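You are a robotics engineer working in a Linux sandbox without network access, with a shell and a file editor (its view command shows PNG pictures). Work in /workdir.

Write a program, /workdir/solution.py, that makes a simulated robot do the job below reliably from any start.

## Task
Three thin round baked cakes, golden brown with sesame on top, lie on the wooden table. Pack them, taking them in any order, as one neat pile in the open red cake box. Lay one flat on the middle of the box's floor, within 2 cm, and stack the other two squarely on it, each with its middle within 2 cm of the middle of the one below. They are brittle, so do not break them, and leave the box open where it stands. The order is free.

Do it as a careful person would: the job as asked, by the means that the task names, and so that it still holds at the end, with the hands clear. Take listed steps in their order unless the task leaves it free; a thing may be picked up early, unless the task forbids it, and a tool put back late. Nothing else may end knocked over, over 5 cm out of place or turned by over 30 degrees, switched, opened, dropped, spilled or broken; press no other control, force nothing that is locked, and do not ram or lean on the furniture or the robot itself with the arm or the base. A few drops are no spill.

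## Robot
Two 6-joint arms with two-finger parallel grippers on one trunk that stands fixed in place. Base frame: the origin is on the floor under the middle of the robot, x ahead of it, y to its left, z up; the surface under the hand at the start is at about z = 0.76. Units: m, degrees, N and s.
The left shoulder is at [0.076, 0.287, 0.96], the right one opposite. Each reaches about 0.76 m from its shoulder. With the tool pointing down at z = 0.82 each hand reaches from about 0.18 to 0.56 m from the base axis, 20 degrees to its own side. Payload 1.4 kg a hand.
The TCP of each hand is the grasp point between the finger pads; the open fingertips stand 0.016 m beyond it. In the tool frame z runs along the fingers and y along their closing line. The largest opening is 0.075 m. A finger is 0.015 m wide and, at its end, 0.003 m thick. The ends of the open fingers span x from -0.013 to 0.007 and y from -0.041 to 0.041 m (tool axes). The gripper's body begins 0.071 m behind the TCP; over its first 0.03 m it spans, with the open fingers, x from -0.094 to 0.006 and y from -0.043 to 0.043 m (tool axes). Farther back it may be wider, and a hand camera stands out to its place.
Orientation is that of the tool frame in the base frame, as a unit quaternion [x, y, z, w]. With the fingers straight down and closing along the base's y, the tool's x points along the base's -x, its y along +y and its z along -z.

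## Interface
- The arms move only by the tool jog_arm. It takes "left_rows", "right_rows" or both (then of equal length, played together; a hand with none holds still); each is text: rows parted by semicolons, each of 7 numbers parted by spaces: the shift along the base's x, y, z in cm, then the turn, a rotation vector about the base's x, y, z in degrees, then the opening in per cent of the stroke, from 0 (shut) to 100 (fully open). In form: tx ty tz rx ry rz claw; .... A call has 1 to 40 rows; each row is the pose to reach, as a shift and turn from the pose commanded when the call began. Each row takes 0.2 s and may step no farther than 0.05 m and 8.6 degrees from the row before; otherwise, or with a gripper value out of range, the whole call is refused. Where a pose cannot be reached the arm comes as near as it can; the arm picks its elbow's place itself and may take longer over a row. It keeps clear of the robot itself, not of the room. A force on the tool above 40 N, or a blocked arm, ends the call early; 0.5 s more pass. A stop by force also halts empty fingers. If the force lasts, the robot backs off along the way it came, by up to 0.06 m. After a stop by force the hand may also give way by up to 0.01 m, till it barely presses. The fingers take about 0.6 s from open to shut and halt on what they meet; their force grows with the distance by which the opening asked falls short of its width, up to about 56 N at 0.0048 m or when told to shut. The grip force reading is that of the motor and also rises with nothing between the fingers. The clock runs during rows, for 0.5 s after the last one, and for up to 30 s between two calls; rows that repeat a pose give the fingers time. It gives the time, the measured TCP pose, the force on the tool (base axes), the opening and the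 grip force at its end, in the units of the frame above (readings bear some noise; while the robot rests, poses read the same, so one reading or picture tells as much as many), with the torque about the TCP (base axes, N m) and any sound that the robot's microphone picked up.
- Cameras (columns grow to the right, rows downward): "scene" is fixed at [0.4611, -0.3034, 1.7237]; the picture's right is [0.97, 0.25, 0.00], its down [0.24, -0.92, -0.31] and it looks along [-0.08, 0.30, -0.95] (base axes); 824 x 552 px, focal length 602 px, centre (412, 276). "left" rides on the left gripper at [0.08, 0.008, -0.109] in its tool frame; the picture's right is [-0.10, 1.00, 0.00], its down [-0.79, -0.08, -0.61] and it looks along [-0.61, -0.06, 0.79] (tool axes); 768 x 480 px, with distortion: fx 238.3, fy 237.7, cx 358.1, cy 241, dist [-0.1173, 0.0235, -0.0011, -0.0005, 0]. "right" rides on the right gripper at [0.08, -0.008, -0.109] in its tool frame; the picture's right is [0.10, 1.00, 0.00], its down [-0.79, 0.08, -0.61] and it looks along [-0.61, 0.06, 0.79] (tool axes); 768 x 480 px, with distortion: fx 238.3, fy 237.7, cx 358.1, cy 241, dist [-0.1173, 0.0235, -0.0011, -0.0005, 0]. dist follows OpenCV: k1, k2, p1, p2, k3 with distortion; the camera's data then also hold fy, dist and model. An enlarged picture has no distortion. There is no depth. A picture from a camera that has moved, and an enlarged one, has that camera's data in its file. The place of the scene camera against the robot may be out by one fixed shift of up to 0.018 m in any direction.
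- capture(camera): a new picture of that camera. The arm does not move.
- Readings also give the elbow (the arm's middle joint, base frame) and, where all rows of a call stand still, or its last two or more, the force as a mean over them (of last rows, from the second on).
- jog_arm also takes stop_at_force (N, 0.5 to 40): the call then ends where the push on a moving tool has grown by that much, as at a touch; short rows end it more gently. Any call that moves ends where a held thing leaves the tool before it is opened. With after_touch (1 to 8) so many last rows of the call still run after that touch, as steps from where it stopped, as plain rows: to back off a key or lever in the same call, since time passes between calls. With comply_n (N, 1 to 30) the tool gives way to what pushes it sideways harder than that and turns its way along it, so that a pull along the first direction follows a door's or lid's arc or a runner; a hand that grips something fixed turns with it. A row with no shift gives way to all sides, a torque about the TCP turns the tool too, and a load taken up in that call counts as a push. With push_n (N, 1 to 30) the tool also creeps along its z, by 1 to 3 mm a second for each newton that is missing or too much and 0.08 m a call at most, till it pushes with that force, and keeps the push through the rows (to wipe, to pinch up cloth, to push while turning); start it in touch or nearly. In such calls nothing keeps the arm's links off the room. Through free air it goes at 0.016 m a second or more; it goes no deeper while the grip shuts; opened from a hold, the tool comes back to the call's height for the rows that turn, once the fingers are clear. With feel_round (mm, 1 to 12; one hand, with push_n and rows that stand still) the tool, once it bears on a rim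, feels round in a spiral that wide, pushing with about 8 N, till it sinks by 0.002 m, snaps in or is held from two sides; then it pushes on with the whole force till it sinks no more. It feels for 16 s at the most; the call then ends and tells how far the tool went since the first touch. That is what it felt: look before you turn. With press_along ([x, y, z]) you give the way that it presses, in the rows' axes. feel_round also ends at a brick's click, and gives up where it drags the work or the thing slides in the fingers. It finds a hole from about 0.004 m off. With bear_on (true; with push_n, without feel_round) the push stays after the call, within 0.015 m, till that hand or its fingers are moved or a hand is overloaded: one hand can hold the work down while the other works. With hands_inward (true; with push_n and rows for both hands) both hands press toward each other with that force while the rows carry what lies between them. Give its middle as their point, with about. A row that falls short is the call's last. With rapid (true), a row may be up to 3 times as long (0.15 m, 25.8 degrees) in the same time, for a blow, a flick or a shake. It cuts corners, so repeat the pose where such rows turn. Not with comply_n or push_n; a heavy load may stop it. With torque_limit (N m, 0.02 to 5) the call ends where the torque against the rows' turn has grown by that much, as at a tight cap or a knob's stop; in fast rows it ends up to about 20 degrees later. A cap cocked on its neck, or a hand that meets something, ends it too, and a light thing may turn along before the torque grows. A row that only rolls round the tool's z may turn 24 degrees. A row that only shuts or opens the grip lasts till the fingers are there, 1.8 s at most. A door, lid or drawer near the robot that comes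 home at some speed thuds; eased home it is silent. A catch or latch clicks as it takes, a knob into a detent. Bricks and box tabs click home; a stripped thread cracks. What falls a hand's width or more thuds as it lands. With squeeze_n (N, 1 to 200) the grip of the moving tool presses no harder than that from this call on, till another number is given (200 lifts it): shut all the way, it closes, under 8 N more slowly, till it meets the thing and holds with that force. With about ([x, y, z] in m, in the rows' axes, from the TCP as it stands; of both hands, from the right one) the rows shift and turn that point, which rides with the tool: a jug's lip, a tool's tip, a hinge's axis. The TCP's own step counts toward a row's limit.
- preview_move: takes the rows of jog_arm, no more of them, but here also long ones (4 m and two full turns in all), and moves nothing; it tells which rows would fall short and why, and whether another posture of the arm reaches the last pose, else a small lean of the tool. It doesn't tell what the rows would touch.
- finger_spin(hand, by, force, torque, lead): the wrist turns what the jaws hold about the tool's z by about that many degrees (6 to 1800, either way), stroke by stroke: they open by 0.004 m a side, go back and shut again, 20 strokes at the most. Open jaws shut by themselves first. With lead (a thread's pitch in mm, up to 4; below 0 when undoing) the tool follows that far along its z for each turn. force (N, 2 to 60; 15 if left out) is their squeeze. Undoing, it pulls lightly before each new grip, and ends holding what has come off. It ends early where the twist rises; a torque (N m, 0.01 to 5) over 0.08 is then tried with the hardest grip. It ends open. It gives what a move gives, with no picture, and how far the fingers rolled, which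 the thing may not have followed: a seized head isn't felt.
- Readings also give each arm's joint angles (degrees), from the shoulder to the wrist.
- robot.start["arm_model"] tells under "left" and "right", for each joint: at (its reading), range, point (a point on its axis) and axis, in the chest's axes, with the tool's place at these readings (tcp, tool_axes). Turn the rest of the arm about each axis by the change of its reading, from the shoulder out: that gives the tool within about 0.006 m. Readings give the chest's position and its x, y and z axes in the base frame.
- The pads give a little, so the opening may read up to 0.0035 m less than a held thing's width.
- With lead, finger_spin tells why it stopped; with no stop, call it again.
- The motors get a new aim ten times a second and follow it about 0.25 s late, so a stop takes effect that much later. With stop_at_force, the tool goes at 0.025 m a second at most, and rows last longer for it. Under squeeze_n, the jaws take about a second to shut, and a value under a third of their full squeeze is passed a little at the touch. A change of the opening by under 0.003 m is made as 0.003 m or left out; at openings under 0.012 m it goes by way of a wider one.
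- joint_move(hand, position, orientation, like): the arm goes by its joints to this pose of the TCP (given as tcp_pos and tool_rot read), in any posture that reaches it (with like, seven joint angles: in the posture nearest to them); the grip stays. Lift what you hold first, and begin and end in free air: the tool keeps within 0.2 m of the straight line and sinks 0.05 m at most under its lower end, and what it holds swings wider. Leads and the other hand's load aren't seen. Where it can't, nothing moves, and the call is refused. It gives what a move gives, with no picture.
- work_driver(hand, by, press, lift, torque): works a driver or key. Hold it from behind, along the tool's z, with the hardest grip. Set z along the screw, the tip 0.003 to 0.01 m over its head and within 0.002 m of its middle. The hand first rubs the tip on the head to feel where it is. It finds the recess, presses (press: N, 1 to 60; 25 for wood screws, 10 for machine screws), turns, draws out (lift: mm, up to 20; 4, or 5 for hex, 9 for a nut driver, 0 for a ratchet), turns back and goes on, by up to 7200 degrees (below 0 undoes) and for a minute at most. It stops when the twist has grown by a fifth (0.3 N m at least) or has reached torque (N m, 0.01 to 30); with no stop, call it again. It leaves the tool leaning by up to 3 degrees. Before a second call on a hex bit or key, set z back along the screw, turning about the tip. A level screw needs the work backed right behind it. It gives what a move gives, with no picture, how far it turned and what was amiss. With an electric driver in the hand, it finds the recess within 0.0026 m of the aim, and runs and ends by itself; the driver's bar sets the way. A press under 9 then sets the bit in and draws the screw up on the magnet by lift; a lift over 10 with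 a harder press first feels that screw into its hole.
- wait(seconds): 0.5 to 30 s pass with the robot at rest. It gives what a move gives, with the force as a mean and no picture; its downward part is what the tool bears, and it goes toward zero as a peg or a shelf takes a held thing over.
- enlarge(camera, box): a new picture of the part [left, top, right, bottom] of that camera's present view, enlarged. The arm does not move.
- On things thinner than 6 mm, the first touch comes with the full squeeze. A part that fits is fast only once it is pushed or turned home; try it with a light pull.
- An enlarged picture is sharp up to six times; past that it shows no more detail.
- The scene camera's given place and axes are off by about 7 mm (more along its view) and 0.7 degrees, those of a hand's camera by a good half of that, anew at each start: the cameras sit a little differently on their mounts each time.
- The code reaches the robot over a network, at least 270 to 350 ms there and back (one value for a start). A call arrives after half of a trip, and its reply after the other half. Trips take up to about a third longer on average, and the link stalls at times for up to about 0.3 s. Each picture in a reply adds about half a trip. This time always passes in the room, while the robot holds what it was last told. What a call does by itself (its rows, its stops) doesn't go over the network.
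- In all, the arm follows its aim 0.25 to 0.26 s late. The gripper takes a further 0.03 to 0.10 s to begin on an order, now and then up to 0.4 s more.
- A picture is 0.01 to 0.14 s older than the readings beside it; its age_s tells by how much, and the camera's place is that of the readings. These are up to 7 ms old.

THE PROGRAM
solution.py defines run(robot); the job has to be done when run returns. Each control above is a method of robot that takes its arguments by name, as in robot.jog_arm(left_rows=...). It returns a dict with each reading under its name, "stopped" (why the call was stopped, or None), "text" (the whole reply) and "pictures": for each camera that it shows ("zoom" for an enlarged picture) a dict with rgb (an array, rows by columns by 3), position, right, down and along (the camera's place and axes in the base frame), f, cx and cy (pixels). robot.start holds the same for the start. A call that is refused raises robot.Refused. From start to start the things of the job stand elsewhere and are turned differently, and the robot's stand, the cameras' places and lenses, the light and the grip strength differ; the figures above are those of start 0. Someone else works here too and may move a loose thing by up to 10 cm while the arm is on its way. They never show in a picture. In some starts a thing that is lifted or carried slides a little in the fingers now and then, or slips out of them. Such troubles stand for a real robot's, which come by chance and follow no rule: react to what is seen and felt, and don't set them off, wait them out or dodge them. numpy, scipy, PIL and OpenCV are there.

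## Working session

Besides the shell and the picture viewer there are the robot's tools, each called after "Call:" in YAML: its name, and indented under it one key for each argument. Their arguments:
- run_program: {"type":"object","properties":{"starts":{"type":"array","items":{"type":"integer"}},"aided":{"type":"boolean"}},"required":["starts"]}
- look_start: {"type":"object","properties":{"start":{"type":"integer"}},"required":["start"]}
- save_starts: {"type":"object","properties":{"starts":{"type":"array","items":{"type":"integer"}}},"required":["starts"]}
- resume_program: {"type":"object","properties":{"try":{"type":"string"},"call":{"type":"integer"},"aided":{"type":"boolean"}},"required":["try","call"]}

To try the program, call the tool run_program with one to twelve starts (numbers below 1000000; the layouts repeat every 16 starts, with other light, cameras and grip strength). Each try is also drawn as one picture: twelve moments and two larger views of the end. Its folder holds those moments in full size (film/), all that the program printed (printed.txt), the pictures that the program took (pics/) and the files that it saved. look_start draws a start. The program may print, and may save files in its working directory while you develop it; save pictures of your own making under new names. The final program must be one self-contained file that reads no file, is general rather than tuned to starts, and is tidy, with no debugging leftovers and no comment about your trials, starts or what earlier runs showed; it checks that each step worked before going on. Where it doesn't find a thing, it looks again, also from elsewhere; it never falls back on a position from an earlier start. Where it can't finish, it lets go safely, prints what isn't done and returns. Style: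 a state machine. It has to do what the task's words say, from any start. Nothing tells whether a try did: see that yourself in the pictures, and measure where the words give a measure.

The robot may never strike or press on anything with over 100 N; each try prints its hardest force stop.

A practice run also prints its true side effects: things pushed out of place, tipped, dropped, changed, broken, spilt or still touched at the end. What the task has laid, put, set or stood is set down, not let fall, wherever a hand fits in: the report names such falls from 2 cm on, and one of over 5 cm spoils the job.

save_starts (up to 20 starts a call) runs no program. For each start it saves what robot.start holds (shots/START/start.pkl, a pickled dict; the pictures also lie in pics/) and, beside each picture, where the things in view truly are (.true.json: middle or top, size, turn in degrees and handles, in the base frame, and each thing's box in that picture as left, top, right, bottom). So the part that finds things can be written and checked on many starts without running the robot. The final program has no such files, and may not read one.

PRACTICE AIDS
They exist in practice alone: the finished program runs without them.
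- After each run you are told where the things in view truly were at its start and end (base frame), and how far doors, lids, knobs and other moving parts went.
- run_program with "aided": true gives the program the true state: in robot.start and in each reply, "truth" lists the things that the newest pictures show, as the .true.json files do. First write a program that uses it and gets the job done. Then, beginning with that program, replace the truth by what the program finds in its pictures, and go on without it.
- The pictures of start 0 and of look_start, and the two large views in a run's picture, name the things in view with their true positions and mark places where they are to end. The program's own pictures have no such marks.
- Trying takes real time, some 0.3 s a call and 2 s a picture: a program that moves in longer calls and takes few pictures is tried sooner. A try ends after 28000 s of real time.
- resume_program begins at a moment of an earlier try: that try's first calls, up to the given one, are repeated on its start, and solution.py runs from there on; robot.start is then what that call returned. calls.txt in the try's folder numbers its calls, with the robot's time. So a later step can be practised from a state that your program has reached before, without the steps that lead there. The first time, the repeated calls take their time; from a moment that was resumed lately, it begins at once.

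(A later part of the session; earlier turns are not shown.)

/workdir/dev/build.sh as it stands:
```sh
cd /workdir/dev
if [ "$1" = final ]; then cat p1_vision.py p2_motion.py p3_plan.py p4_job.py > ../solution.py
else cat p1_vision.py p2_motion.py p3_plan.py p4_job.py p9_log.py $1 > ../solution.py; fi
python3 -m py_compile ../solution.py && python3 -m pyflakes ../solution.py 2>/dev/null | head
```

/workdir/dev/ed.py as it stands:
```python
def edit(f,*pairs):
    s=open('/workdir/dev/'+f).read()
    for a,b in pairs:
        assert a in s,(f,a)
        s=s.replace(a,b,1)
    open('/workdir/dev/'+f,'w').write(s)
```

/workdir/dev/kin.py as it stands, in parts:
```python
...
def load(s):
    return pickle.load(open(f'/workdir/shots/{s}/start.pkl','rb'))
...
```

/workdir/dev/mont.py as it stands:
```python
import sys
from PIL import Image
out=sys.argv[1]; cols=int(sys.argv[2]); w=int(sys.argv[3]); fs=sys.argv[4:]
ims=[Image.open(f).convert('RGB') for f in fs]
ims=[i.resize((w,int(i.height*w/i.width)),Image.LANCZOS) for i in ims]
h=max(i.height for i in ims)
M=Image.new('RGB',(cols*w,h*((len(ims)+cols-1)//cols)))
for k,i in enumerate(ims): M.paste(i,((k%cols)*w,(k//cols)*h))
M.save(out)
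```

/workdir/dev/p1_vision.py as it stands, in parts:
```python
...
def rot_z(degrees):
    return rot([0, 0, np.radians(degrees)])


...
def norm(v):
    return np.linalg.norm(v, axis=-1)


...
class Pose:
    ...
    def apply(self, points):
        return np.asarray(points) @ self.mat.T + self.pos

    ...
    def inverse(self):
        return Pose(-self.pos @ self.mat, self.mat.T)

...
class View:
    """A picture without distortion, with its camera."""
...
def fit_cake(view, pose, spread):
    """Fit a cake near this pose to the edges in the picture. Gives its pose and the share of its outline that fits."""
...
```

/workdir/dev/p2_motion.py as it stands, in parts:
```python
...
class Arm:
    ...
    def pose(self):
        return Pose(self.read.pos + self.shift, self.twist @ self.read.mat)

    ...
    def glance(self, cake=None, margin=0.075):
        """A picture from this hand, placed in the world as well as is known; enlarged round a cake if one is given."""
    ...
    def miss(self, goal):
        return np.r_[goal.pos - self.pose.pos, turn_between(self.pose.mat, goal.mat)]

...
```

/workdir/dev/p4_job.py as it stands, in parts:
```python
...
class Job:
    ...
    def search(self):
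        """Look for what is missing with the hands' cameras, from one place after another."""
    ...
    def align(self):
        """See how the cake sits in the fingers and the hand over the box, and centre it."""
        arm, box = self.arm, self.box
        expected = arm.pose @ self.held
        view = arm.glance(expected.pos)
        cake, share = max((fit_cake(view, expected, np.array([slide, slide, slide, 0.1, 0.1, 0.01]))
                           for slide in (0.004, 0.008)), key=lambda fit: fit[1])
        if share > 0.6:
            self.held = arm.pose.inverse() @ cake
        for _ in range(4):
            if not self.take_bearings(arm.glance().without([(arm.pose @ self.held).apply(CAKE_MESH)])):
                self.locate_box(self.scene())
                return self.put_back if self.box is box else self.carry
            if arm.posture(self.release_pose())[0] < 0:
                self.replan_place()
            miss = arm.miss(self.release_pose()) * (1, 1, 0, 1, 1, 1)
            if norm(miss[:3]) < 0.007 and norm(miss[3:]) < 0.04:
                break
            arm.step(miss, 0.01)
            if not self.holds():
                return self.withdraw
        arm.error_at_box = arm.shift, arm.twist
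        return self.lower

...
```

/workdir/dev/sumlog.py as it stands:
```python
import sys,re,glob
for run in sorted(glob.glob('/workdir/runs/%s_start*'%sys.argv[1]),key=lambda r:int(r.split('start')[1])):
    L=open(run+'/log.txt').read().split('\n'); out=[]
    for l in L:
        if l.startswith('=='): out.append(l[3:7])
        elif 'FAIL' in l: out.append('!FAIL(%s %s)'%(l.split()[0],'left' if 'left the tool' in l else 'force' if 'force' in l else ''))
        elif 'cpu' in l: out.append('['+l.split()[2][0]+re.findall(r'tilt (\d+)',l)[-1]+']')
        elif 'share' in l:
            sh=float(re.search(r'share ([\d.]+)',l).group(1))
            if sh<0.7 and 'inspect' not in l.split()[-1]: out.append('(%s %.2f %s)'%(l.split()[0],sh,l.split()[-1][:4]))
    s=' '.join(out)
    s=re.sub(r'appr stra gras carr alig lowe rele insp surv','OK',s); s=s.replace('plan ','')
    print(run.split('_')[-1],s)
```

Call:
run_program:
  starts: [16,17,18,19,20,21,22,23]

```text
start 16: the program ran to its end; ended at 177 s after 98 calls; force stops 0; side effects: none; picture: runs/019_start16/film.png
truly, at the start (base frame, m): baked cake middle [0.354, 0.189, 0.768], turned -10.0 degrees; cake box top [0.581, 0.028, 0.761], turned -149.0 degrees; baked cake middle [0.357, 0.083, 0.768], turned -22.0 degrees; baked cake middle [0.359, -0.318, 0.768], turned -102.0 degrees; cake box lid middle [0.631, -0.056, 0.903], turned to 98.1 degrees (shut 0.0, open 105.0); cake box middle [0.581, 0.028, 0.785], turned -149.0 degrees
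truly, at the end (base frame, m): baked cake middle [0.582, 0.03, 0.77], turned -18.0 degrees; cake box top [0.581, 0.028, 0.761], turned -149.0 degrees; baked cake middle [0.586, 0.028, 0.786], turned -14.0 degrees; baked cake middle [0.585, 0.03, 0.801], turned -84.0 degrees
truly, parts that move: cake box lid turns from 0 (shut) to 105 (open) degrees: 98.1 at the start, 98.1 to 98.1 on the way, 98.1 at the end

start 17: the program ran to its end; ended at 207 s after 109 calls; force stops 0; side effects: none; picture: runs/019_start17/film.png
truly, at the start (base frame, m): baked cake middle [0.336, 0.113, 0.768], turned -162.0 degrees; cake box top [0.624, -0.047, 0.761], turned 148.0 degrees; baked cake middle [0.327, -0.03, 0.768], turned 143.0 degrees; baked cake middle [0.43, -0.221, 0.768], turned -10.0 degrees; cake box lid middle [0.572, -0.131, 0.903], turned to 98.1 degrees (shut 0.0, open 105.0); cake box middle [0.624, -0.047, 0.785], turned 148.0 degrees
truly, at the end (base frame, m): baked cake middle [0.628, -0.048, 0.77], turned 163.0 degrees; cake box top [0.624, -0.047, 0.761], turned 148.0 degrees; baked cake middle [0.629, -0.05, 0.786], turned -135.0 degrees; baked cake middle [0.631, -0.051, 0.801], turned -7.0 degrees; dough log middle [0.613, 0.56, 0.775]; dough log middle [0.607, 0.631, 0.776]
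truly, parts that move: cake box lid turns from 0 (shut) to 105 (open) degrees: 98.1 at the start, 98.1 to 98.1 on the way, 98.1 at the end

start 18: the program ran to its end; ended at 205 s after 116 calls; force stops 0; side effects: none; picture: runs/019_start18/film.png
truly, at the start (base frame, m): baked cake middle [0.347, 0.149, 0.768], turned -70.0 degrees; cake box top [0.674, 0.049, 0.761], turned 31.0 degrees; baked cake middle [0.421, -0.018, 0.768], turned 135.0 degrees; baked cake middle [0.435, -0.217, 0.768], turned -112.0 degrees; cake box lid middle [0.623, 0.132, 0.903], turned to 98.1 degrees (shut 0.0, open 105.0); cake box middle [0.674, 0.049, 0.785], turned 31.0 degrees
truly, at the end (base frame, m): baked cake middle [0.679, 0.052, 0.77], turned 129.0 degrees; cake box top [0.674, 0.049, 0.761], turned 31.0 degrees; baked cake middle [0.68, 0.048, 0.786], turned -104.0 degrees; baked cake middle [0.682, 0.055, 0.801], turned -81.0 degrees
truly, parts that move: cake box lid turns from 0 (shut) to 105 (open) degrees: 98.1 at the start, 98.1 to 98.1 on the way, 98.1 at the end

start 19: the program ran to its end; ended at 162 s after 88 calls; force stops 0; side effects: none; picture: runs/019_start19/film.png
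truly, at the start (base frame, m): baked cake middle [0.305, 0.194, 0.768], turned -58.0 degrees; cake box top [0.664, 0.058, 0.761], turned -54.0 degrees; baked cake middle [0.354, 0.075, 0.768], turned 156.0 degrees; baked cake middle [0.334, -0.199, 0.768], turned -150.0 degrees; cake box middle [0.664, 0.058, 0.785], turned -54.0 degrees; cake box lid middle [0.743, 0.115, 0.903], turned to 98.1 degrees (shut 0.0, open 105.0)
truly, at the end (base frame, m): baked cake middle [0.667, 0.056, 0.77], turned 142.0 degrees; cake box top [0.664, 0.058, 0.761], turned -54.0 degrees; baked cake middle [0.663, 0.058, 0.786], turned -16.0 degrees; baked cake middle [0.668, 0.059, 0.801], turned -104.0 degrees; raw cake middle [0.599, -0.694, 0.777]; dough tray middle [0.632, 0.564, 0.776], turned 6.0 degrees
truly, parts that move: cake box lid turns from 0 (shut) to 105 (open) degrees: 98.1 at the start, 98.1 to 98.1 on the way, 98.1 at the end

start 20: the program ran to its end; ended at 162 s after 93 calls; force stops 0; side effects: none; picture: runs/019_start20/film.png
truly, at the start (base frame, m): baked cake middle [0.475, 0.197, 0.768], turned -98.0 degrees; cake box top [0.674, 0.002, 0.761], turned -141.0 degrees; baked cake middle [0.434, -0.069, 0.768], turned 168.0 degrees; baked cake middle [0.367, -0.255, 0.768], turned -178.0 degrees
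truly, at the end (base frame, m): baked cake middle [0.686, 0.007, 0.77], turned 174.0 degrees; cake box top [0.674, 0.002, 0.761], turned -141.0 degrees; baked cake middle [0.687, 0.006, 0.786], turned 170.0 degrees; baked cake middle [0.682, 0.004, 0.801], turned -108.0 degrees
truly, parts that move: cake box lid turns from 0 (shut) to 105 (open) degrees: 98.1 at the start, 98.1 to 98.1 on the way, 98.1 at the end

start 21: the program ran to its end; ended at 172 s after 95 calls; force stops 0; side effects: none; picture: runs/019_start21/film.png
truly, at the start (base frame, m): baked cake middle [0.368, 0.161, 0.768], turned 95.0 degrees; cake box top [0.59, -0.018, 0.761], turned -44.0 degrees; baked cake middle [0.383, 0.036, 0.768], turned 46.0 degrees; baked cake middle [0.429, -0.27, 0.768], turned 68.0 degrees; cake box middle [0.59, -0.018, 0.785], turned -44.0 degrees; cake box lid middle [0.658, 0.052, 0.903], turned to 98.1 degrees (shut 0.0, open 105.0)
truly, at the end (base frame, m): baked cake middle [0.588, -0.018, 0.77], turned 87.0 degrees; cake box top [0.59, -0.018, 0.761], turned -44.0 degrees; baked cake middle [0.592, -0.017, 0.786], turned 33.0 degrees; baked cake middle [0.596, -0.021, 0.801], turned 88.0 degrees
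truly, parts that move: cake box lid turns from 0 (shut) to 105 (open) degrees: 98.1 at the start, 98.1 to 98.1 on the way, 98.1 at the end

start 22: the program ran to its end; ended at 162 s after 87 calls; force stops 0; side effects: none; picture: runs/019_start22/film.png
truly, at the start (base frame, m): baked cake middle [0.376, 0.104, 0.768], turned 130.0 degrees; cake box top [0.657, -0.033, 0.761], turned 149.0 degrees; baked cake middle [0.344, -0.097, 0.768], turned -26.0 degrees; baked cake middle [0.342, -0.228, 0.768], turned 96.0 degrees; cake box lid middle [0.606, -0.117, 0.903], turned to 98.1 degrees (shut 0.0, open 105.0)
truly, at the end (base frame, m): baked cake middle [0.658, -0.034, 0.77], turned 134.0 degrees; cake box top [0.657, -0.033, 0.761], turned 149.0 degrees; baked cake middle [0.659, -0.035, 0.786], turned -13.0 degrees; baked cake middle [0.657, -0.034, 0.801], turned 98.0 degrees
truly, parts that move: cake box lid turns from 0 (shut) to 105 (open) degrees: 98.1 at the start, 98.1 to 98.1 on the way, 98.1 at the end

start 23: the program ran to its end; ended at 170 s after 91 calls; force stops 0; side effects: none; picture: runs/019_start23/film.png
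truly, at the start (base frame, m): baked cake middle [0.354, 0.097, 0.768], turned -91.0 degrees; cake box top [0.707, 0.018, 0.761], turned 173.0 degrees; baked cake middle [0.328, -0.035, 0.768], turned -9.0 degrees; baked cake middle [0.374, -0.135, 0.768], turned 131.0 degrees; cake box lid middle [0.696, -0.08, 0.903], turned to 98.1 degrees (shut 0.0, open 105.0)
truly, at the end (base frame, m): baked cake middle [0.705, 0.022, 0.77], turned -67.0 degrees; cake box top [0.707, 0.018, 0.761], turned 173.0 degrees; baked cake middle [0.711, 0.021, 0.786], turned 19.0 degrees; baked cake middle [0.706, 0.022, 0.801], turned 138.0 degrees
truly, parts that move: cake box lid turns from 0 (shut) to 105 (open) degrees: 98.1 at the start, 98.1 to 98.1 on the way, 98.1 at the end
```

```bash
cd /workdir/dev; python3 sumlog.py 019; awk '/== grasp/{c++} c==1' ../runs/019_start20/log.txt | cut -c1-230 | head -70
```

```text
start16 surv [l35] gaug [l30] OK [l35] OK [r45] gaug [r40] appr stra gras carr alig lowe rele insp (box 0.66 o034) surv [r40] fini
start17 surv [l50] gaug [l45] OK [l50] OK [l50] appr stra gras with surv [l50] OK [l50] fini
start18 surv [r55] gaug [r55] appr stra gras !FAIL(t38.0 left) with surv [r55] appr stra (cake 0.68 o011) gras carr alig lowe rele insp surv [r60] appr stra gras carr alig (cake 0.69 o024) lowe rele insp surv [r58] OK [r58] fini
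start19 surv [l50] gaug [l50] OK [l45] OK [l45] OK [l45] fini
start20 surv [r55] gaug [r55] OK [r55] appr stra gras carr alig (box 0.68 o019) lowe rele insp surv [l58] gaug [l55] appr stra gras carr alig lowe rele insp (box 0.65 o033) surv [l55] fini
start21 surv [r40] gaug [r35] OK [r35] OK [l45] gaug [l40] OK [l40] fini
start22 surv [l50] gaug [l50] OK [l55] OK [l50] OK [l50] fini
start23 surv [l55] gaug [l58] OK [l60] OK [l60] OK [l60] fini
== grasp
  t31.1 r n1  at [424.3 -93.6 778. ] lag [-0.7 -0.2  1.7] [ 0.2 -0.2 -0.1] F [-3.3, -0.6, 0.2] w 0.067 5.2  {'squeeze_n': 4.0} 
  t33.7 r n9  at [419.3 -95.2 847.3] lag [ -4.6  -2.5 -10.6] [-0.8  1.3  0.2] F [-0.5, -0.8, -2.9] w 0.067 5.5   
   held [ 9.7  0.  16. ] place [674.3 -13.5 761. ] 55
== carry
  t38.2 r n14  at [667.5 -17.5 860.5] lag [-1.3  0.4  3.6] [-0.1  0.  -0.1] F [-9.5, -4.0, -0.8] w 0.067 5.4   
== align
    cake [671.3 -12.4 842.5] moved [-2.1  0.4 -0.8] lean 8.8 share 0.78 ses 0.078 0.39 o007_align.jpg
    cake [668.7 -13.9 842.6] moved [-4.7 -1.1 -0.8] lean 8.0 share 0.81 ses 0.076 0.41 o008_align.jpg
    box share 0.76 hand moves [ -0.5   3.  -11.6] [ 0.5 -0.7  0.5] o009_box.jpg
    bearings True shift [ -0.4 -19.5  -7.6] twist [0.1 2.1 0.3] mount [-3.7  0.2  1.3] 1.0
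   held [13.   2.1 13.1] place [674.3 -13.5 761. ] 55
== lower
  t41.7 r n5  at [668.2 -18.2 797.2] lag [-6.2 -0.7 -2.2] [-0.5  1.1 -0.1] F [-8.6, -3.4, 0.3] w 0.067 5.5   
  t43.4 r n2  at [674.8 -15.9 794.3] lag [-4.5  0.5  3. ] [-0.4  0.8 -0.1] F [-7.4, -2.8, 2.7] w 0.067 5.1   
  t46.0 r n7  at [677.8 -14.9 783.5] lag [ 0.2  2.8 10.3] [ 0.1 -0.4 -0.1] F [-2.0, -0.3, 1.7] w 0.067 5.2   
   final miss [-4.7 -2.2 -4.3]
== release
  t47.4 r n1  at [677.4 -15.  781.6] lag [-0.2  2.7  8.4] [-0.  -0.2 -0.2] F [-7.5, -2.1, 1.9] w 0.0751 0.1   
  t49.8 r n6  at [673.8 -17.4 802.2] lag [ -3.8   0.3 -16. ] [-0.7  1.3 -0.2] F [-0.1, -0.2, -1.9] w 0.0751 0.0   
  t51.7 r n5  at [668.7 -19.3 870.6] lag [ -0.1  -1.4 -16.3] [-0.4  1.1  0.1] F [0.1, 1.3, -3.8] w 0.0751 0.0   
== inspect
    box share 0.77 hand moves [ 0.4 -0.5  0.1] [-0.5  0.4 -0.3] o010_box.jpg
    bearings True shift [  0.  -20.   -7.5] twist [-0.4  2.6 -0.1] mount [-3.7  0.2  1.3] 1.0
    cake [685.3  -8.4 761.9] moved [11.   5.1  0.9] lean 0.1 share 0.94 ses 0.168 0.44 o011_inspect.jpg
    found at 761.0 [(array([685.6,  -8.2, 761.6]), 0.94)]
   box (array([674.3, -13.5, 760. ]), -141) loose [array([474.6, 180.9, 760. ]), array([ 367.5, -272.1,  760. ])] pile [array([-11.8,   3. ,   1. ])]
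== survey
  t58.0 r n19  at [ 271.1 -518.8 1000.3] lag [1.1 1.2 0.3] [ 0.1 -0.5 -0.1] F [-2.3, 2.8, -1.8] w 0.0751 0.1   
    found at 760.0 [(array([474.5, 180.9, 760. ]), 1.0), (array([684.9,  -8.1, 759.5]), 0.78), (array([ 367.5, -272.1,  760.1]), 0.96)]
   box (array([674.3, -13.5, 760. ]), -141) loose [array([474.5, 180.9, 760. ]), array([ 367.5, -272.1,  760. ])] pile [array([-11.8,   3. ,   1. ])]
== plan
   cpu 1.0 right 0.21 [ 367.5 -272.1  760. ] hd 39 tilt 48 | 0.46 [682.   -9.9 777. ] hd 27 tilt 55 |
== approach
  t63.8 r n14  at [ 344.1 -292.2  862.8] lag [ 0.1 -1.2  4.9] [-0.2 -0.2 -0.7] F [-0.4, 0.1, 2.4] w 0.0751 0.1   
    found at 760.0 [(array([474.5, 180.9, 760. ]), 1.0), (array([684.9,  -8.1, 759.5]), 0.78), (array([ 367.5, -272.1,  760.2]), 0.98)]
    box share 0.95 hand moves [-8.2 -3.8 -0. ] [ 2.  -2.6 -0.7] o012_box.jpg
    bearings True shift [ -8.1 -23.8  -7.6] twist [ 1.6 -0.  -0.7] mount [-3.7  0.2  1.3] 1.0
    cake [ 359.4 -278.4  756.4] moved [-8.1 -6.3 -3.6] lean 0.1 share 1.00 ses 0.173 0.37 o013_approach.jpg
== straddle
  t67.9 r n4  at [ 337.3 -295.9  810.6] lag [1.4 1.5 4.7] [ 0.4 -0.2 -0.1] F [0.5, -1.4, 1.9] w 0.0751 0.0   
    cake [ 356.9 -279.5  759.5] moved [-2.5 -1.1 -0.5] lean 0.1 share 0.98 ses 0.163 0.36 o014_straddle.jpg
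  t70.5 r n4  at [ 333.2 -298.5  785.1] lag [1.2 1.7 3.9] [ 0.3 -0.1  0. ] F [0.3, 1.2, 1.4] w 0.0751 0.0   
    cake [ 351.4 -286.8  759.8] moved [-5.5 -7.3 -0.2] lean 0.1 share 0.83 ses 0.141 0.34 o015_straddle.jpg
  t72.8 r n3  at [ 343.7 -290.6  780. ] lag [-2.2  1.4  0.7] [0.  0.3 0.3] F [-2.4, -0.5, 2.2] w 0.0751 0.0   
  t74.3 r n1  at [ 347.8 -291.5  782.1] lag [-1.2  0.5  0.3] [-0.1 -0.2  0.2] F [-0.7, 0.4, 0.1] w 0.0751 0.1   
    cake [ 352.3 -282.7  760.9] moved [0.9 4.1 0.9] lean 0.1 share 0.76 ses 0.138 0.41 o016_straddle.jpg
  t76.2 r n1  at [ 350.5 -285.8  780.8] lag [1.2 0.6 3.1] [-0.2 -0.2  0.2] F [-1.1, -0.2, 2.2] w 0.0751 0.0   
  t77.6 r n1  at [ 350.  -286.5  777.2] lag [ 0.7 -0.1  2. ] [-0.1  0.   0.1] F [-1.1, -1.2, 1.7] w 0.0751 0.0   
```

View /workdir/runs/019_start20/film.png

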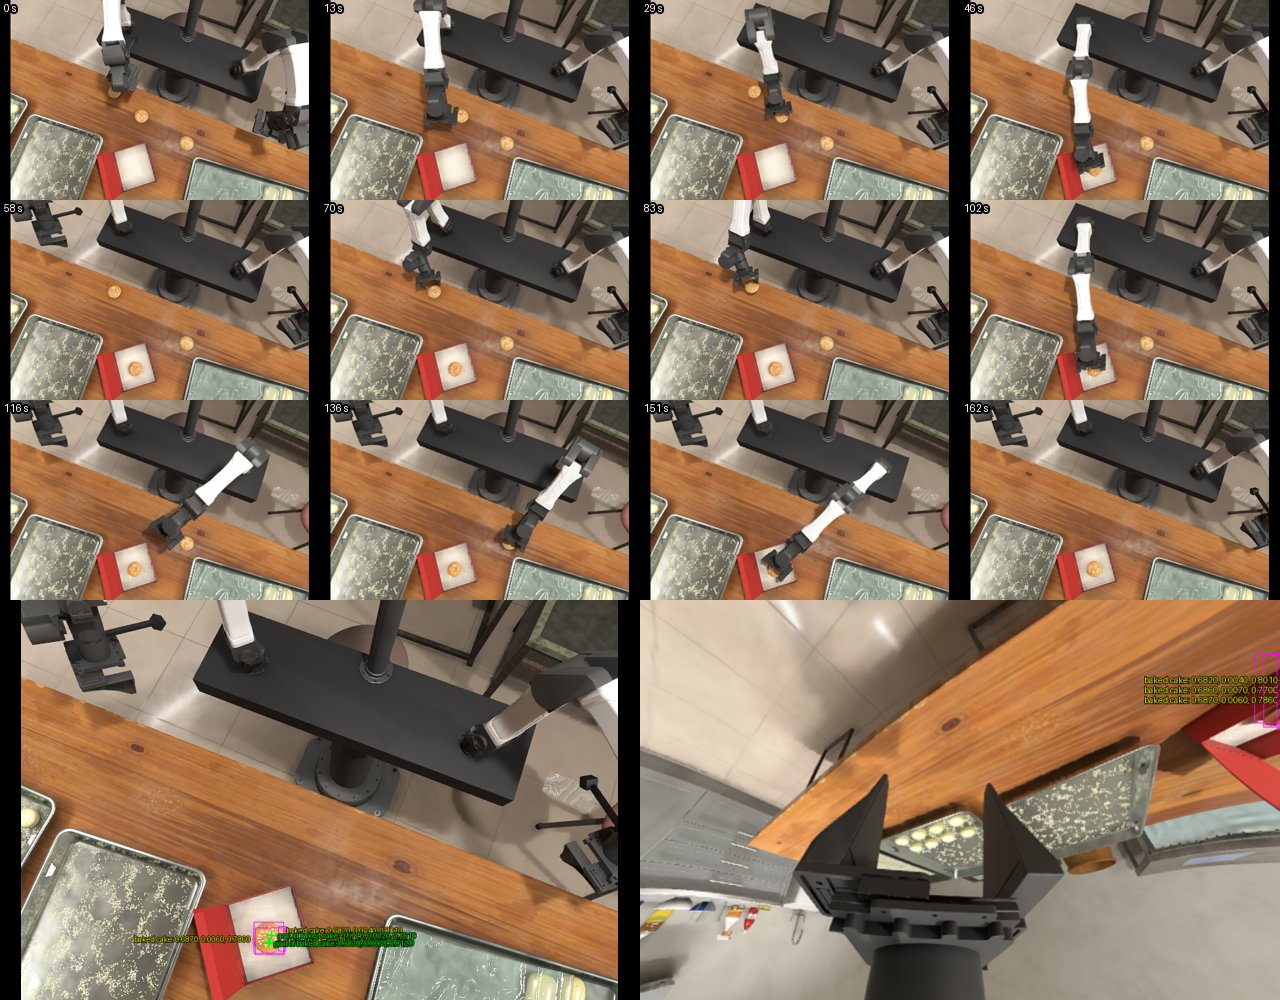

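```bash
cd /workdir/dev; d=../runs/019_start20; python3 mont.py /tmp/m.png 3 420 $d/o007_align.jpg $d/o008_align.jpg $d/o011_inspect.jpg $d/o014_straddle.jpg $d/o015_straddle.jpg $d/o016_straddle.jpg
cat > err.py <<'EOF'
import sys,re,glob,numpy as np
np.set_printoptions(precision=1,suppress=True,linewidth=200)
def vec(s): return np.array([float(v) for v in s.split()])
rows=[]
for b in sys.argv[1:]:
  for run in sorted(glob.glob('/workdir/runs/%s_start*'%b),key=lambda r:int(r.split('start')[1])):
    L=open(run+'/log.txt').read().split('\n'); st=None; fits=[]; place=None
    for l in L:
        if l.startswith('=='):
            st=l[3:]
            if st=='align': fits=[]
        m=re.match(r'\s+cake \[(.*?)\] moved \[(.*?)\] lean ([\d.]+) share ([\d.]+)',l)
        if m and st=='align': fits.append((float(m[4]),vec(m[2]),float(m[3])))
        m=re.match(r'\s+held \[(.*?)\] place \[(.*?)\] (\d+)',l)
        if m and st=='align': held,place,tilt=vec(m[1]),vec(m[2]),int(m[3])
        m=re.match(r'\s+final miss \[(.*?)\]',l)
        if m: miss=vec(m[1])
        if st=='inspect' and 'pile' in l and place is not None:
            box=vec(re.search(r'box \(array\(\[(.*?)\]',l)[1].replace(',',' ')); hd=np.radians(float(re.search(r'\), (-?\d+)\)',l)[1]))
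            pile=[vec(p.replace(',',' ')) for p in re.findall(r'array\(\[(.*?)\]',l.split('pile')[1])]
            if pile:
                R=np.array([[np.cos(hd),-np.sin(hd)],[np.sin(hd),np.cos(hd)]]); top=box[:2]+R@pile[-1][:2]
                e=top-place[:2]; f=max(fits,key=lambda f:f[0])
                print(run.split('/')[-1],len(pile),'tilt',tilt,'err',e,'overshoot',-miss[:2],'rest',e+miss[:2],'fit moved',f[1],'lean',f[2],'share',f[0],'held',held)
                rows.append(np.r_[e,-miss[:2],f[1],f[2]])
            place=None
r=np.array(rows); print('mean',r.mean(0),'sd',r.std(0)); print(np.corrcoef(np.c_[r[:,0]-r[:,2],r[:,1]-r[:,3],r[:,4:]].T)[:2].round(2).tolist())
EOF
python3 err.py 014 019
```

```text
014_start1 1 tilt 45 err [ 4.8 -0.5] overshoot [ 1.2 -0.1] rest [ 3.6 -0.4] fit moved [ 0.7 -0.4  0.2] lean 1.4 share 0.93 held [10.6 -0.1 15.5]
014_start1 2 tilt 45 err [ 3.6 -3.7] overshoot [ 1.6 -0.2] rest [ 2.  -3.5] fit moved [-0.2  0.7  0.3] lean 1.2 share 0.97 held [11.2  0.3 14.5]
014_start1 3 tilt 50 err [-0.  -0.3] overshoot [ 0.7 -0.6] rest [-0.7  0.3] fit moved [ 2.  -0.6 -7.1] lean 4.3 share 0.96 held [14.2  0.1 22.5]
014_start8 1 tilt 30 err [-2.5  0.2] overshoot [-0.1  0.2] rest [-2.4 -0. ] fit moved [ 0.7 -0.7 -0.5] lean 1.0 share 0.97 held [12.8 -0.1 18.5]
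014_start8 2 tilt 30 err [ 2.1 -0.9] overshoot [1.1 0.1] rest [ 1. -1.] fit moved [-1.1  0.6  1.2] lean 2.3 share 1.0 held [ 9.8  0.6 14.5]
014_start8 3 tilt 40 err [-0.9 -0.1] overshoot [0.8 2.1] rest [-1.7 -2.2] fit moved [ 1.9  1.1 -0. ] lean 2.1 share 0.99 held [ 8.6 -0.1 18.1]
014_start10 1 tilt 45 err [-0.4 -0.3] overshoot [ 1.3 -0.8] rest [-1.7  0.5] fit moved [ 2.  -1.  -0.9] lean 2.4 share 0.97 held [10.  0. 18.]
014_start10 2 tilt 45 err [-0.8  1.2] overshoot [ 1.  -0.7] rest [-1.8  1.9] fit moved [ 5.7 -2.7 -1.4] lean 2.5 share 1.0 held [10.   0.2 21. ]
014_start10 3 tilt 45 err [ 2.6 -0.9] overshoot [ 0.8 -0.3] rest [ 1.8 -0.6] fit moved [ 0.1  1.3 -0.4] lean 1.9 share 0.99 held [ 9.4  0.6 15.8]
014_start11 1 tilt 45 err [ 2.3 -1.4] overshoot [2.6 0.9] rest [-0.3 -2.3] fit moved [0.2 1.  0.6] lean 1.3 share 0.99 held [ 8.3  0.5 16.6]
014_start11 2 tilt 45 err [3.8 2.9] overshoot [2.4 1.8] rest [1.4 1.1] fit moved [0.  0.  0.2] lean 1.0 share 1.0 held [ 8.4 -0.4 15.8]
014_start11 3 tilt 45 err [2.3 1.1] overshoot [1.8 0.9] rest [0.5 0.2] fit moved [-0.4 -0.2  0.1] lean 1.7 share 0.99 held [ 9.2 -0.1 16. ]
014_start13 1 tilt 50 err [4.3 0.4] overshoot [1.  0.6] rest [ 3.3 -0.2] fit moved [ 0.   0.2 -0.4] lean 2.8 share 0.93 held [ 7.7 -0.1 17.3]
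014_start13 2 tilt 50 err [7.6 3.8] overshoot [3.4 2.3] rest [4.2 1.5] fit moved [ 0.3  2.  -0.4] lean 1.8 share 0.82 held [11.3  1.3 16.5]
014_start13 3 tilt 50 err [ 1.6 -1.4] overshoot [1.4 0.3] rest [ 0.2 -1.7] fit moved [ 2.2  1.4 -0.7] lean 3.1 share 0.9 held [ 7.8  0.4 19.9]
014_start14 1 tilt 25 err [-3.7  0.6] overshoot [0.6 0.2] rest [-4.3  0.4] fit moved [ 1.2 -0.5 -1.1] lean 3.8 share 1.0 held [10.4  0.  19.4]
014_start14 2 tilt 40 err [ 0.8 -0.9] overshoot [ 1.1 -0.9] rest [-0.3  0. ] fit moved [ 1.1 -0.6 -6.8] lean 1.4 share 0.96 held [13.3 -0.2 21.5]
014_start14 3 tilt 50 err [ 5.6 -2.7] overshoot [ 1.2 -1. ] rest [ 4.4 -1.7] fit moved [-1.3  1.4 -0.7] lean 1.7 share 0.94 held [11.2  0.2 15.2]
019_start16 1 tilt 30 err [1.7 1.9] overshoot [0.5 0.8] rest [1.2 1.1] fit moved [ 0.4 -0.5 -0.6] lean 1.9 share 1.0 held [10.2 -0.3 15.5]
019_start16 2 tilt 35 err [ 4.  -0.6] overshoot [ 1.  -1.5] rest [3.  0.9] fit moved [-0.3  0.5 -0.2] lean 0.2 share 1.0 held [ 9.4  0.5 16.3]
019_start16 3 tilt 40 err [1.6 1.4] overshoot [1.5 1. ] rest [0.1 0.4] fit moved [1.7 1.2 0.3] lean 1.4 share 0.95 held [10.9 -0.2 16.1]
019_start17 1 tilt 45 err [ 4.9 -0.5] overshoot [2.6 0.5] rest [ 2.3 -1. ] fit moved [-1.1  1.2 -0.2] lean 1.0 share 0.96 held [10.4  0.5 15.8]
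019_start17 2 tilt 50 err [ 2.2 -2.6] overshoot [ 2.2 -1. ] rest [-0.  -1.6] fit moved [-0.7  0.6 -0.3] lean 1.4 share 0.87 held [12.7  0.1 14.8]
019_start17 3 tilt 50 err [ 7.4 -3.4] overshoot [ 2.1 -1. ] rest [ 5.3 -2.4] fit moved [-1.8  0.4 -0.8] lean 5.5 share 0.78 held [11.4 -0.9 14.6]
019_start18 1 tilt 55 err [4.5 2.6] overshoot [2.4 1.1] rest [2.1 1.5] fit moved [ 0.9  1.9 -1.3] lean 6.8 share 0.9 held [ 9.7  1.2 17.7]
019_start18 2 tilt 60 err [ 3.6 -2. ] overshoot [1.4 0.4] rest [ 2.2 -2.4] fit moved [ 3.7  2.7 -5.6] lean 9.6 share 0.81 held [10.3  0.4 22.3]
019_start18 3 tilt 58 err [2.5 5.5] overshoot [2.1 1.9] rest [0.4 3.6] fit moved [ 2.4  2.4 -1. ] lean 9.1 share 0.94 held [ 7.7  1.  18.5]
019_start19 1 tilt 50 err [ 3.1 -2.3] overshoot [ 1.4 -0.8] rest [ 1.7 -1.5] fit moved [ 0.6 -0.5 -0.6] lean 3.6 share 0.89 held [ 6.8 -0.1 17.7]
019_start19 2 tilt 45 err [-0.   0.5] overshoot [ 1.5 -0.6] rest [-1.5  1.1] fit moved [-0.9  0.   1. ] lean 1.6 share 0.96 held [10.3 -0.3 14.8]
019_start19 3 tilt 45 err [6.5 0.1] overshoot [ 5.1 -0.9] rest [1.4 1. ] fit moved [-1.9  0.  -1.3] lean 1.2 share 0.91 held [11.7 -0.8 15.8]
019_start20 1 tilt 55 err [11.1  5.1] overshoot [4.7 2.2] rest [6.4 2.9] fit moved [-4.7 -1.1 -0.8] lean 8.0 share 0.81 held [13.   2.1 13.1]
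019_start20 2 tilt 55 err [6.7 2.8] overshoot [1.8 0.5] rest [4.9 2.3] fit moved [ 2.   1.  -1.3] lean 4.9 share 0.94 held [10.  -0.1 17.1]
019_start20 3 tilt 55 err [ 0.8 -2.8] overshoot [ 0.8 -0.9] rest [ 0.  -1.9] fit moved [-0.5  1.  -0.1] lean 6.4 share 0.99 held [10.   0.4 15. ]
019_start21 1 tilt 35 err [-2.5  0. ] overshoot [1.5 0.6] rest [-4.  -0.6] fit moved [ 1.9  1.  -0.4] lean 2.3 share 1.0 held [ 7.   0.4 18.3]
019_start21 2 tilt 35 err [3.7 0.7] overshoot [2.3 1. ] rest [ 1.4 -0.3] fit moved [-0.3 -0.2  0.1] lean 0.7 share 1.0 held [ 6.9  0.4 16.8]
019_start21 3 tilt 40 err [ 4.8 -2.7] overshoot [ 3.2 -1.7] rest [ 1.6 -1. ] fit moved [ 0.5 -0.1 -0.2] lean 0.5 share 0.98 held [ 9.8  0.4 17.2]
019_start22 1 tilt 50 err [ 1.9 -0.4] overshoot [2. 0.] rest [-0.1 -0.4] fit moved [ 0.1  0.4 -0. ] lean 2.8 share 0.94 held [ 7.9  0.6 16.4]
019_start22 2 tilt 55 err [-0.  -0.5] overshoot [ 0.6 -0.6] rest [-0.6  0.1] fit moved [ 0.3  0.1 -0.5] lean 7.2 share 0.98 held [ 9.4  0.4 16.5]
019_start22 3 tilt 50 err [ 4.6 -3.9] overshoot [ 1.4 -0.9] rest [ 3.2 -3. ] fit moved [-2.1  1.6 -0.3] lean 1.7 share 0.92 held [11.6  0.4 13.5]
019_start23 1 tilt 58 err [3.8 2.7] overshoot [0.3 0.5] rest [3.5 2.2] fit moved [-0.7  0.8 -0.3] lean 9.4 share 0.81 held [ 9.5 -0.1 15.3]
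019_start23 2 tilt 60 err [ 5.5 -0.1] overshoot [ 3.2 -1.2] rest [2.3 1.1] fit moved [-0.4 -0.5 -0.8] lean 10.4 share 0.83 held [10.6 -0.4 16.1]
019_start23 3 tilt 60 err [ 3.6 -1.1] overshoot [ 2.5 -0.4] rest [ 1.1 -0.7] fit moved [ 0.6 -0.2 -0.2] lean 11.6 share 0.81 held [10.2  0.2 16.7]
mean [ 2.8 -0.1  1.7  0.1  0.4  0.4 -0.8  3.5] sd [2.9 2.2 1.1 1.  1.7 1.  1.7 3. ]
[[1.0, 0.06, -0.51, 0.24, 0.06, 0.2], [0.06, 1.0, 0.08, -0.25, -0.06, 0.26]]
```

View /tmp/m.png

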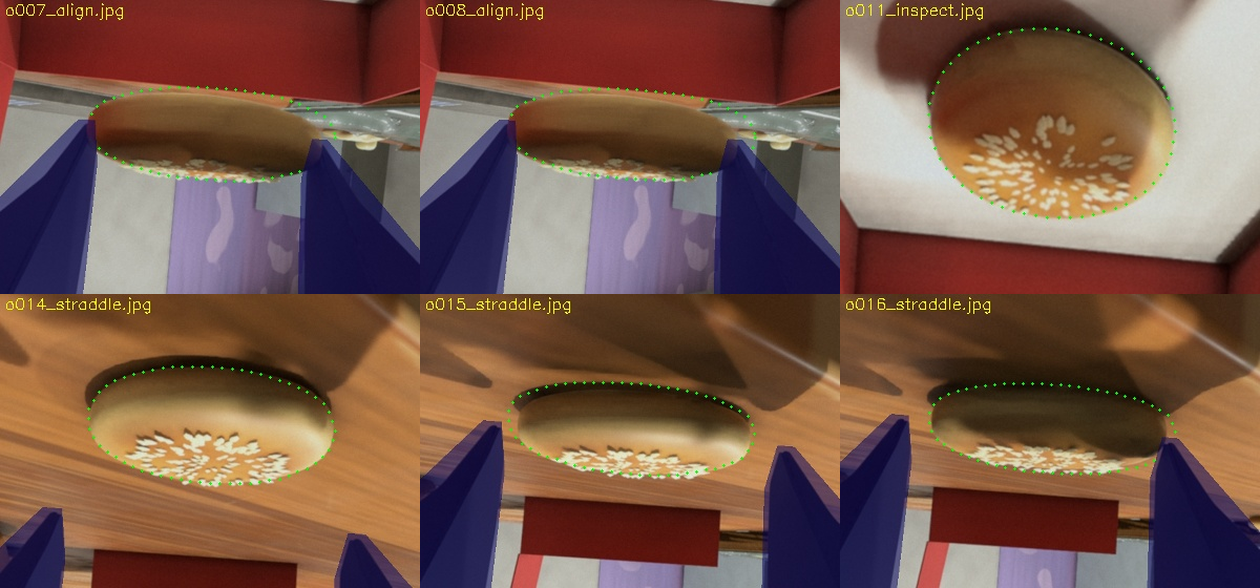

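```bash
cd /workdir/dev; cat > t32.py <<'EOF'
exec(''.join(open(f).read() for f in('p1_vision.py','p2_motion.py')))
import glob,pickle,re,sys
np.set_printoptions(precision=1,suppress=True,linewidth=200)
def loadv(d):
    rgb=cv2.imdecode(d['rgb'],1); R=d['cam'][1]
    v=View(dict(rgb=rgb,position=d['cam'][0],right=R[:,0],down=R[:,1],along=R[:,2],f=d['f'],cx=d['centre'][0]+.5,cy=d['centre'][1]+.5))
    v.hidden=cv2.imdecode(d['hidden'],0); return v
def vec(s): return np.array([float(v) for v in s.split()])
import subprocess
errs={}
for l in subprocess.run(['python3','err.py','014','019'],capture_output=True,text=True).stdout.split('\n'):
    m=re.match(r'(\S+) (\d) tilt.*rest \[(.*?)\] fit moved \[(.*?)\]',l)
    if m: errs.setdefault(m[1],[]).append((vec(m[3]),vec(m[4])))
res=[]
for run,es in errs.items():
    fs=[]
    for f in sorted(glob.glob('../runs/%s/c*.pkl'%run)):
        d=pickle.load(open(f,'rb'))
        if d['state']=='align' and d['spread'][0]<0.005: fs.append(d)
    if len(fs)!=len(es): print('skip',run); continue
    for d,(rest,moved) in zip(fs,es):
        v=loadv(d); prior=Pose(*d['prior']); true=moved[:2]+rest  # where it truly sat against the prior
        ah=prior.pos-v.pose.pos; 
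        right=v.pose.mat[:,0]; hd=np.degrees(np.arctan2(right[1],right[0]))+90
        # camera is toed in by 6 deg
        hd2=np.degrees(np.arctan2(ah[1],ah[0]))
        fr=Pose((0,0,0),rot_z(hd2)); v.pose=fr.inverse()@v.pose; p=fr.inverse()@prior
        row=[np.r_[rest],true]
        for slides,roll in (((0.004,0.008),0.03),((0.003,0.006),0.03),((0.004,),0.03)):
            c,sh=max((fit_cake(v,p,np.array([s,0.0007,s,roll,0.1,0.01])) for s in slides),key=lambda f:f[1])
            row.append(true-1000*((fr@c).pos-prior.pos)[:2]*(sh>0.6))
        res.append(row); print(run,*row)
r=np.array(res); print(r.mean(0)); print(np.sqrt((r**2).sum(2).mean(0))); print(norm(r).max(0))
EOF
python3 t32.py | tail -50
```

```text
014_start1 [ 3.6 -0.4] [ 4.3 -0.8] [ 3.7 -0.6] [ 3.8 -0.7] [ 3.7 -0.6]
014_start1 [ 2.  -3.5] [ 1.8 -2.8] [ 2.  -3.1] [ 1.9 -3.1] [ 2.  -3.1]
014_start1 [-0.7  0.3] [ 1.3 -0.3] [-0.2  0.2] [-0.5  0.4] [-0.2  0.2]
014_start8 [-2.4 -0. ] [-1.7 -0.7] [-2.5  0. ] [-2.4 -0.1] [-2.5  0. ]
014_start8 [ 1. -1.] [-0.1 -0.4] [ 0.9 -1.1] [ 0.7 -0.9] [ 0.9 -1.1]
014_start8 [-1.7 -2.2] [ 0.2 -1.1] [-1.7 -2.3] [-1.4 -2.1] [-1.7 -2.3]
014_start10 [-1.7  0.5] [ 0.3 -0.5] [-1.5  0.5] [-1.1  0.3] [-1.5  0.5]
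014_start10 [-1.8  1.9] [ 3.9 -0.8] [-1.1  1.8] [-0.5  1.5] [0.7 0.9]
014_start10 [ 1.8 -0.6] [1.9 0.7] [1.9 0.2] [1.9 0.2] [1.9 0.2]
014_start11 [-0.3 -2.3] [-0.1 -1.3] [-0.4 -1.9] [-0.3 -1.8] [-0.4 -1.9]
014_start11 [1.4 1.1] [1.4 1.1] [1.4 1.1] [1.4 1.1] [1.4 1.1]
014_start11 [0.5 0.2] [0.1 0. ] [0.5 0.2] [0.4 0.2] [0.5 0.2]
014_start13 [ 3.3 -0.2] [3.3 0. ] [ 3.1 -0.1] [ 3.2 -0.1] [ 3.1 -0.1]
014_start13 [4.2 1.5] [4.5 3.5] [2.2 1.7] [0.6 0.7] [2.2 1.7]
014_start13 [ 0.2 -1.7] [ 2.4 -0.3] [-1.4 -2.9] [-0.9 -2.5] [ 0.2 -1.7]
014_start14 [-4.3  0.4] [-3.1 -0.1] [-4.1  0.3] [-4.   0.3] [-4.1  0.3]
014_start14 [-0.3  0. ] [ 0.8 -0.6] [-0.2 -0. ] [-0.5  0.2] [-0.2 -0. ]
014_start14 [ 4.4 -1.7] [ 3.1 -0.3] [ 4.3 -1.2] [ 4.5 -1.3] [ 4.3 -1.2]
019_start16 [1.2 1.1] [1.6 0.6] [1.1 1.1] [1.2 1.1] [1.1 1.1]
019_start16 [3.  0.9] [2.7 1.4] [3.1 0.9] [3. 1.] [3.1 0.9]
019_start16 [0.1 0.4] [1.8 1.6] [-0.2  0.3] [-0.1  0.4] [0.  0.5]
019_start17 [ 2.3 -1. ] [1.2 0.2] [ 2.1 -0.7] [ 2.  -0.6] [ 2.1 -0.7]
019_start17 [-0.  -1.6] [-0.7 -1. ] [ 0.2 -1.6] [ 0.1 -1.6] [ 0.1 -1.5]
019_start17 [ 5.3 -2.4] [ 3.5 -2. ] [ 2.4 -1.3] [ 2.8 -1.5] [ 2.9 -1.6]
019_start18 [2.1 1.5] [3.  3.4] [1.6 2.4] [2.8 3.2] [2.6 3. ]
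019_start18 [ 2.2 -2.4] [5.9 0.3] [ 2.  -2.2] [ 0.1 -3.5] [ 2.  -2.2]
019_start18 [0.4 3.6] [2.8 6. ] [0.3 4.3] [2.  5.5] [1.6 5.2]
019_start19 [ 1.7 -1.5] [ 2.3 -2. ] [ 1.9 -1.6] [ 1.7 -1.3] [ 1.9 -1.6]
019_start19 [-1.5  1.1] [-2.4  1.1] [-1.5  0.8] [-1.7  0.9] [-1.6  0.9]
019_start19 [1.4 1. ] [-0.5  1. ] [0.5 0.9] [0.4 0.9] [0.5 0.9]
019_start20 [6.4 2.9] [1.7 1.8] [-1.9 -1.5] [1.5 1.2] [1.1 0.8]
019_start20 [4.9 2.3] [6.9 3.3] [3.1 1.1] [4.  1.6] [4.9 2.2]
019_start20 [ 0.  -1.9] [-0.5 -0.9] [ 0.6 -1.8] [ 0.5 -1.7] [ 0.2 -1.6]
019_start21 [-4.  -0.6] [-2.1  0.4] [-4.  -0.7] [-3.6 -0.5] [-4.  -0.7]
019_start21 [ 1.4 -0.3] [ 1.1 -0.5] [ 1.4 -0.3] [ 1.4 -0.3] [ 1.4 -0.3]
019_start21 [ 1.6 -1. ] [ 2.1 -1.1] [ 1.7 -1. ] [ 1.7 -1. ] [ 1.7 -1. ]
019_start22 [-0.1 -0.4] [0. 0.] [ 0.1 -0.3] [ 0.  -0.2] [ 0.1 -0.3]
019_start22 [-0.6  0.1] [-0.3  0.2] [-0.6  0.3] [-0.6  0.3] [-0.6  0.3]
019_start22 [ 3.2 -3. ] [ 1.1 -1.4] [ 3.2 -2.8] [ 2.8 -2.6] [ 3.2 -2.8]
019_start23 [3.5 2.2] [2.8 3. ] [4.  2.4] [3.9 2.5] [3.6 2.6]
019_start23 [2.3 1.1] [1.9 0.6] [1.7 0.7] [1.8 0.7] [1.7 0.7]
019_start23 [ 1.1 -0.7] [ 1.7 -0.9] [ 1.  -0.6] [ 1.  -0.6] [ 1.1 -0.6]
[[ 1.1 -0.1]
 [ 1.5  0.2]
 [ 0.7 -0.2]
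 [ 0.8 -0.1]
 [ 1.  -0.1]]
[3.  3.  2.6 2.7 2.7]
[7.  7.6 4.7 5.8 5.4]
```

```bash
cd /workdir/dev; python3 - <<'EOF'
from ed import edit
edit('p4_job.py',
("""        expected = arm.pose @ self.held
        view = arm.glance(expected.pos)
        cake, share = max((fit_cake(view, expected, np.array([slide, slide, slide, 0.1, 0.1, 0.01]))
                           for slide in (0.004, 0.008)), key=lambda fit: fit[1])
        if share > 0.6:
            self.held = arm.pose.inverse() @ cake
""","""        view = arm.glance(arm.pose.apply(self.held.pos))
        view.pose = arm.pose.inverse() @ view.pose
        cake, share = max((fit_cake(view, self.held, np.array([slide, 0.0007, slide, 0.03, 0.1, 0.03]))
                           for slide in (0.004, 0.008)), key=lambda fit: fit[1])
        if share > 0.6:
            self.held = cake
"""))
EOF
sh build.sh
cat > res.py <<'EOF'
import sys,glob,os
print([os.path.basename(p) for p in glob.glob('/workdir/runs/019_start16/*') if not os.path.basename(p)[0] in 'co'or 'calls' in p])
EOF
python3 res.py
```

```text
['log.txt', 'film', 'calls.txt', 'solution.py', 'printed.txt', 'pics', 'film.png']
```

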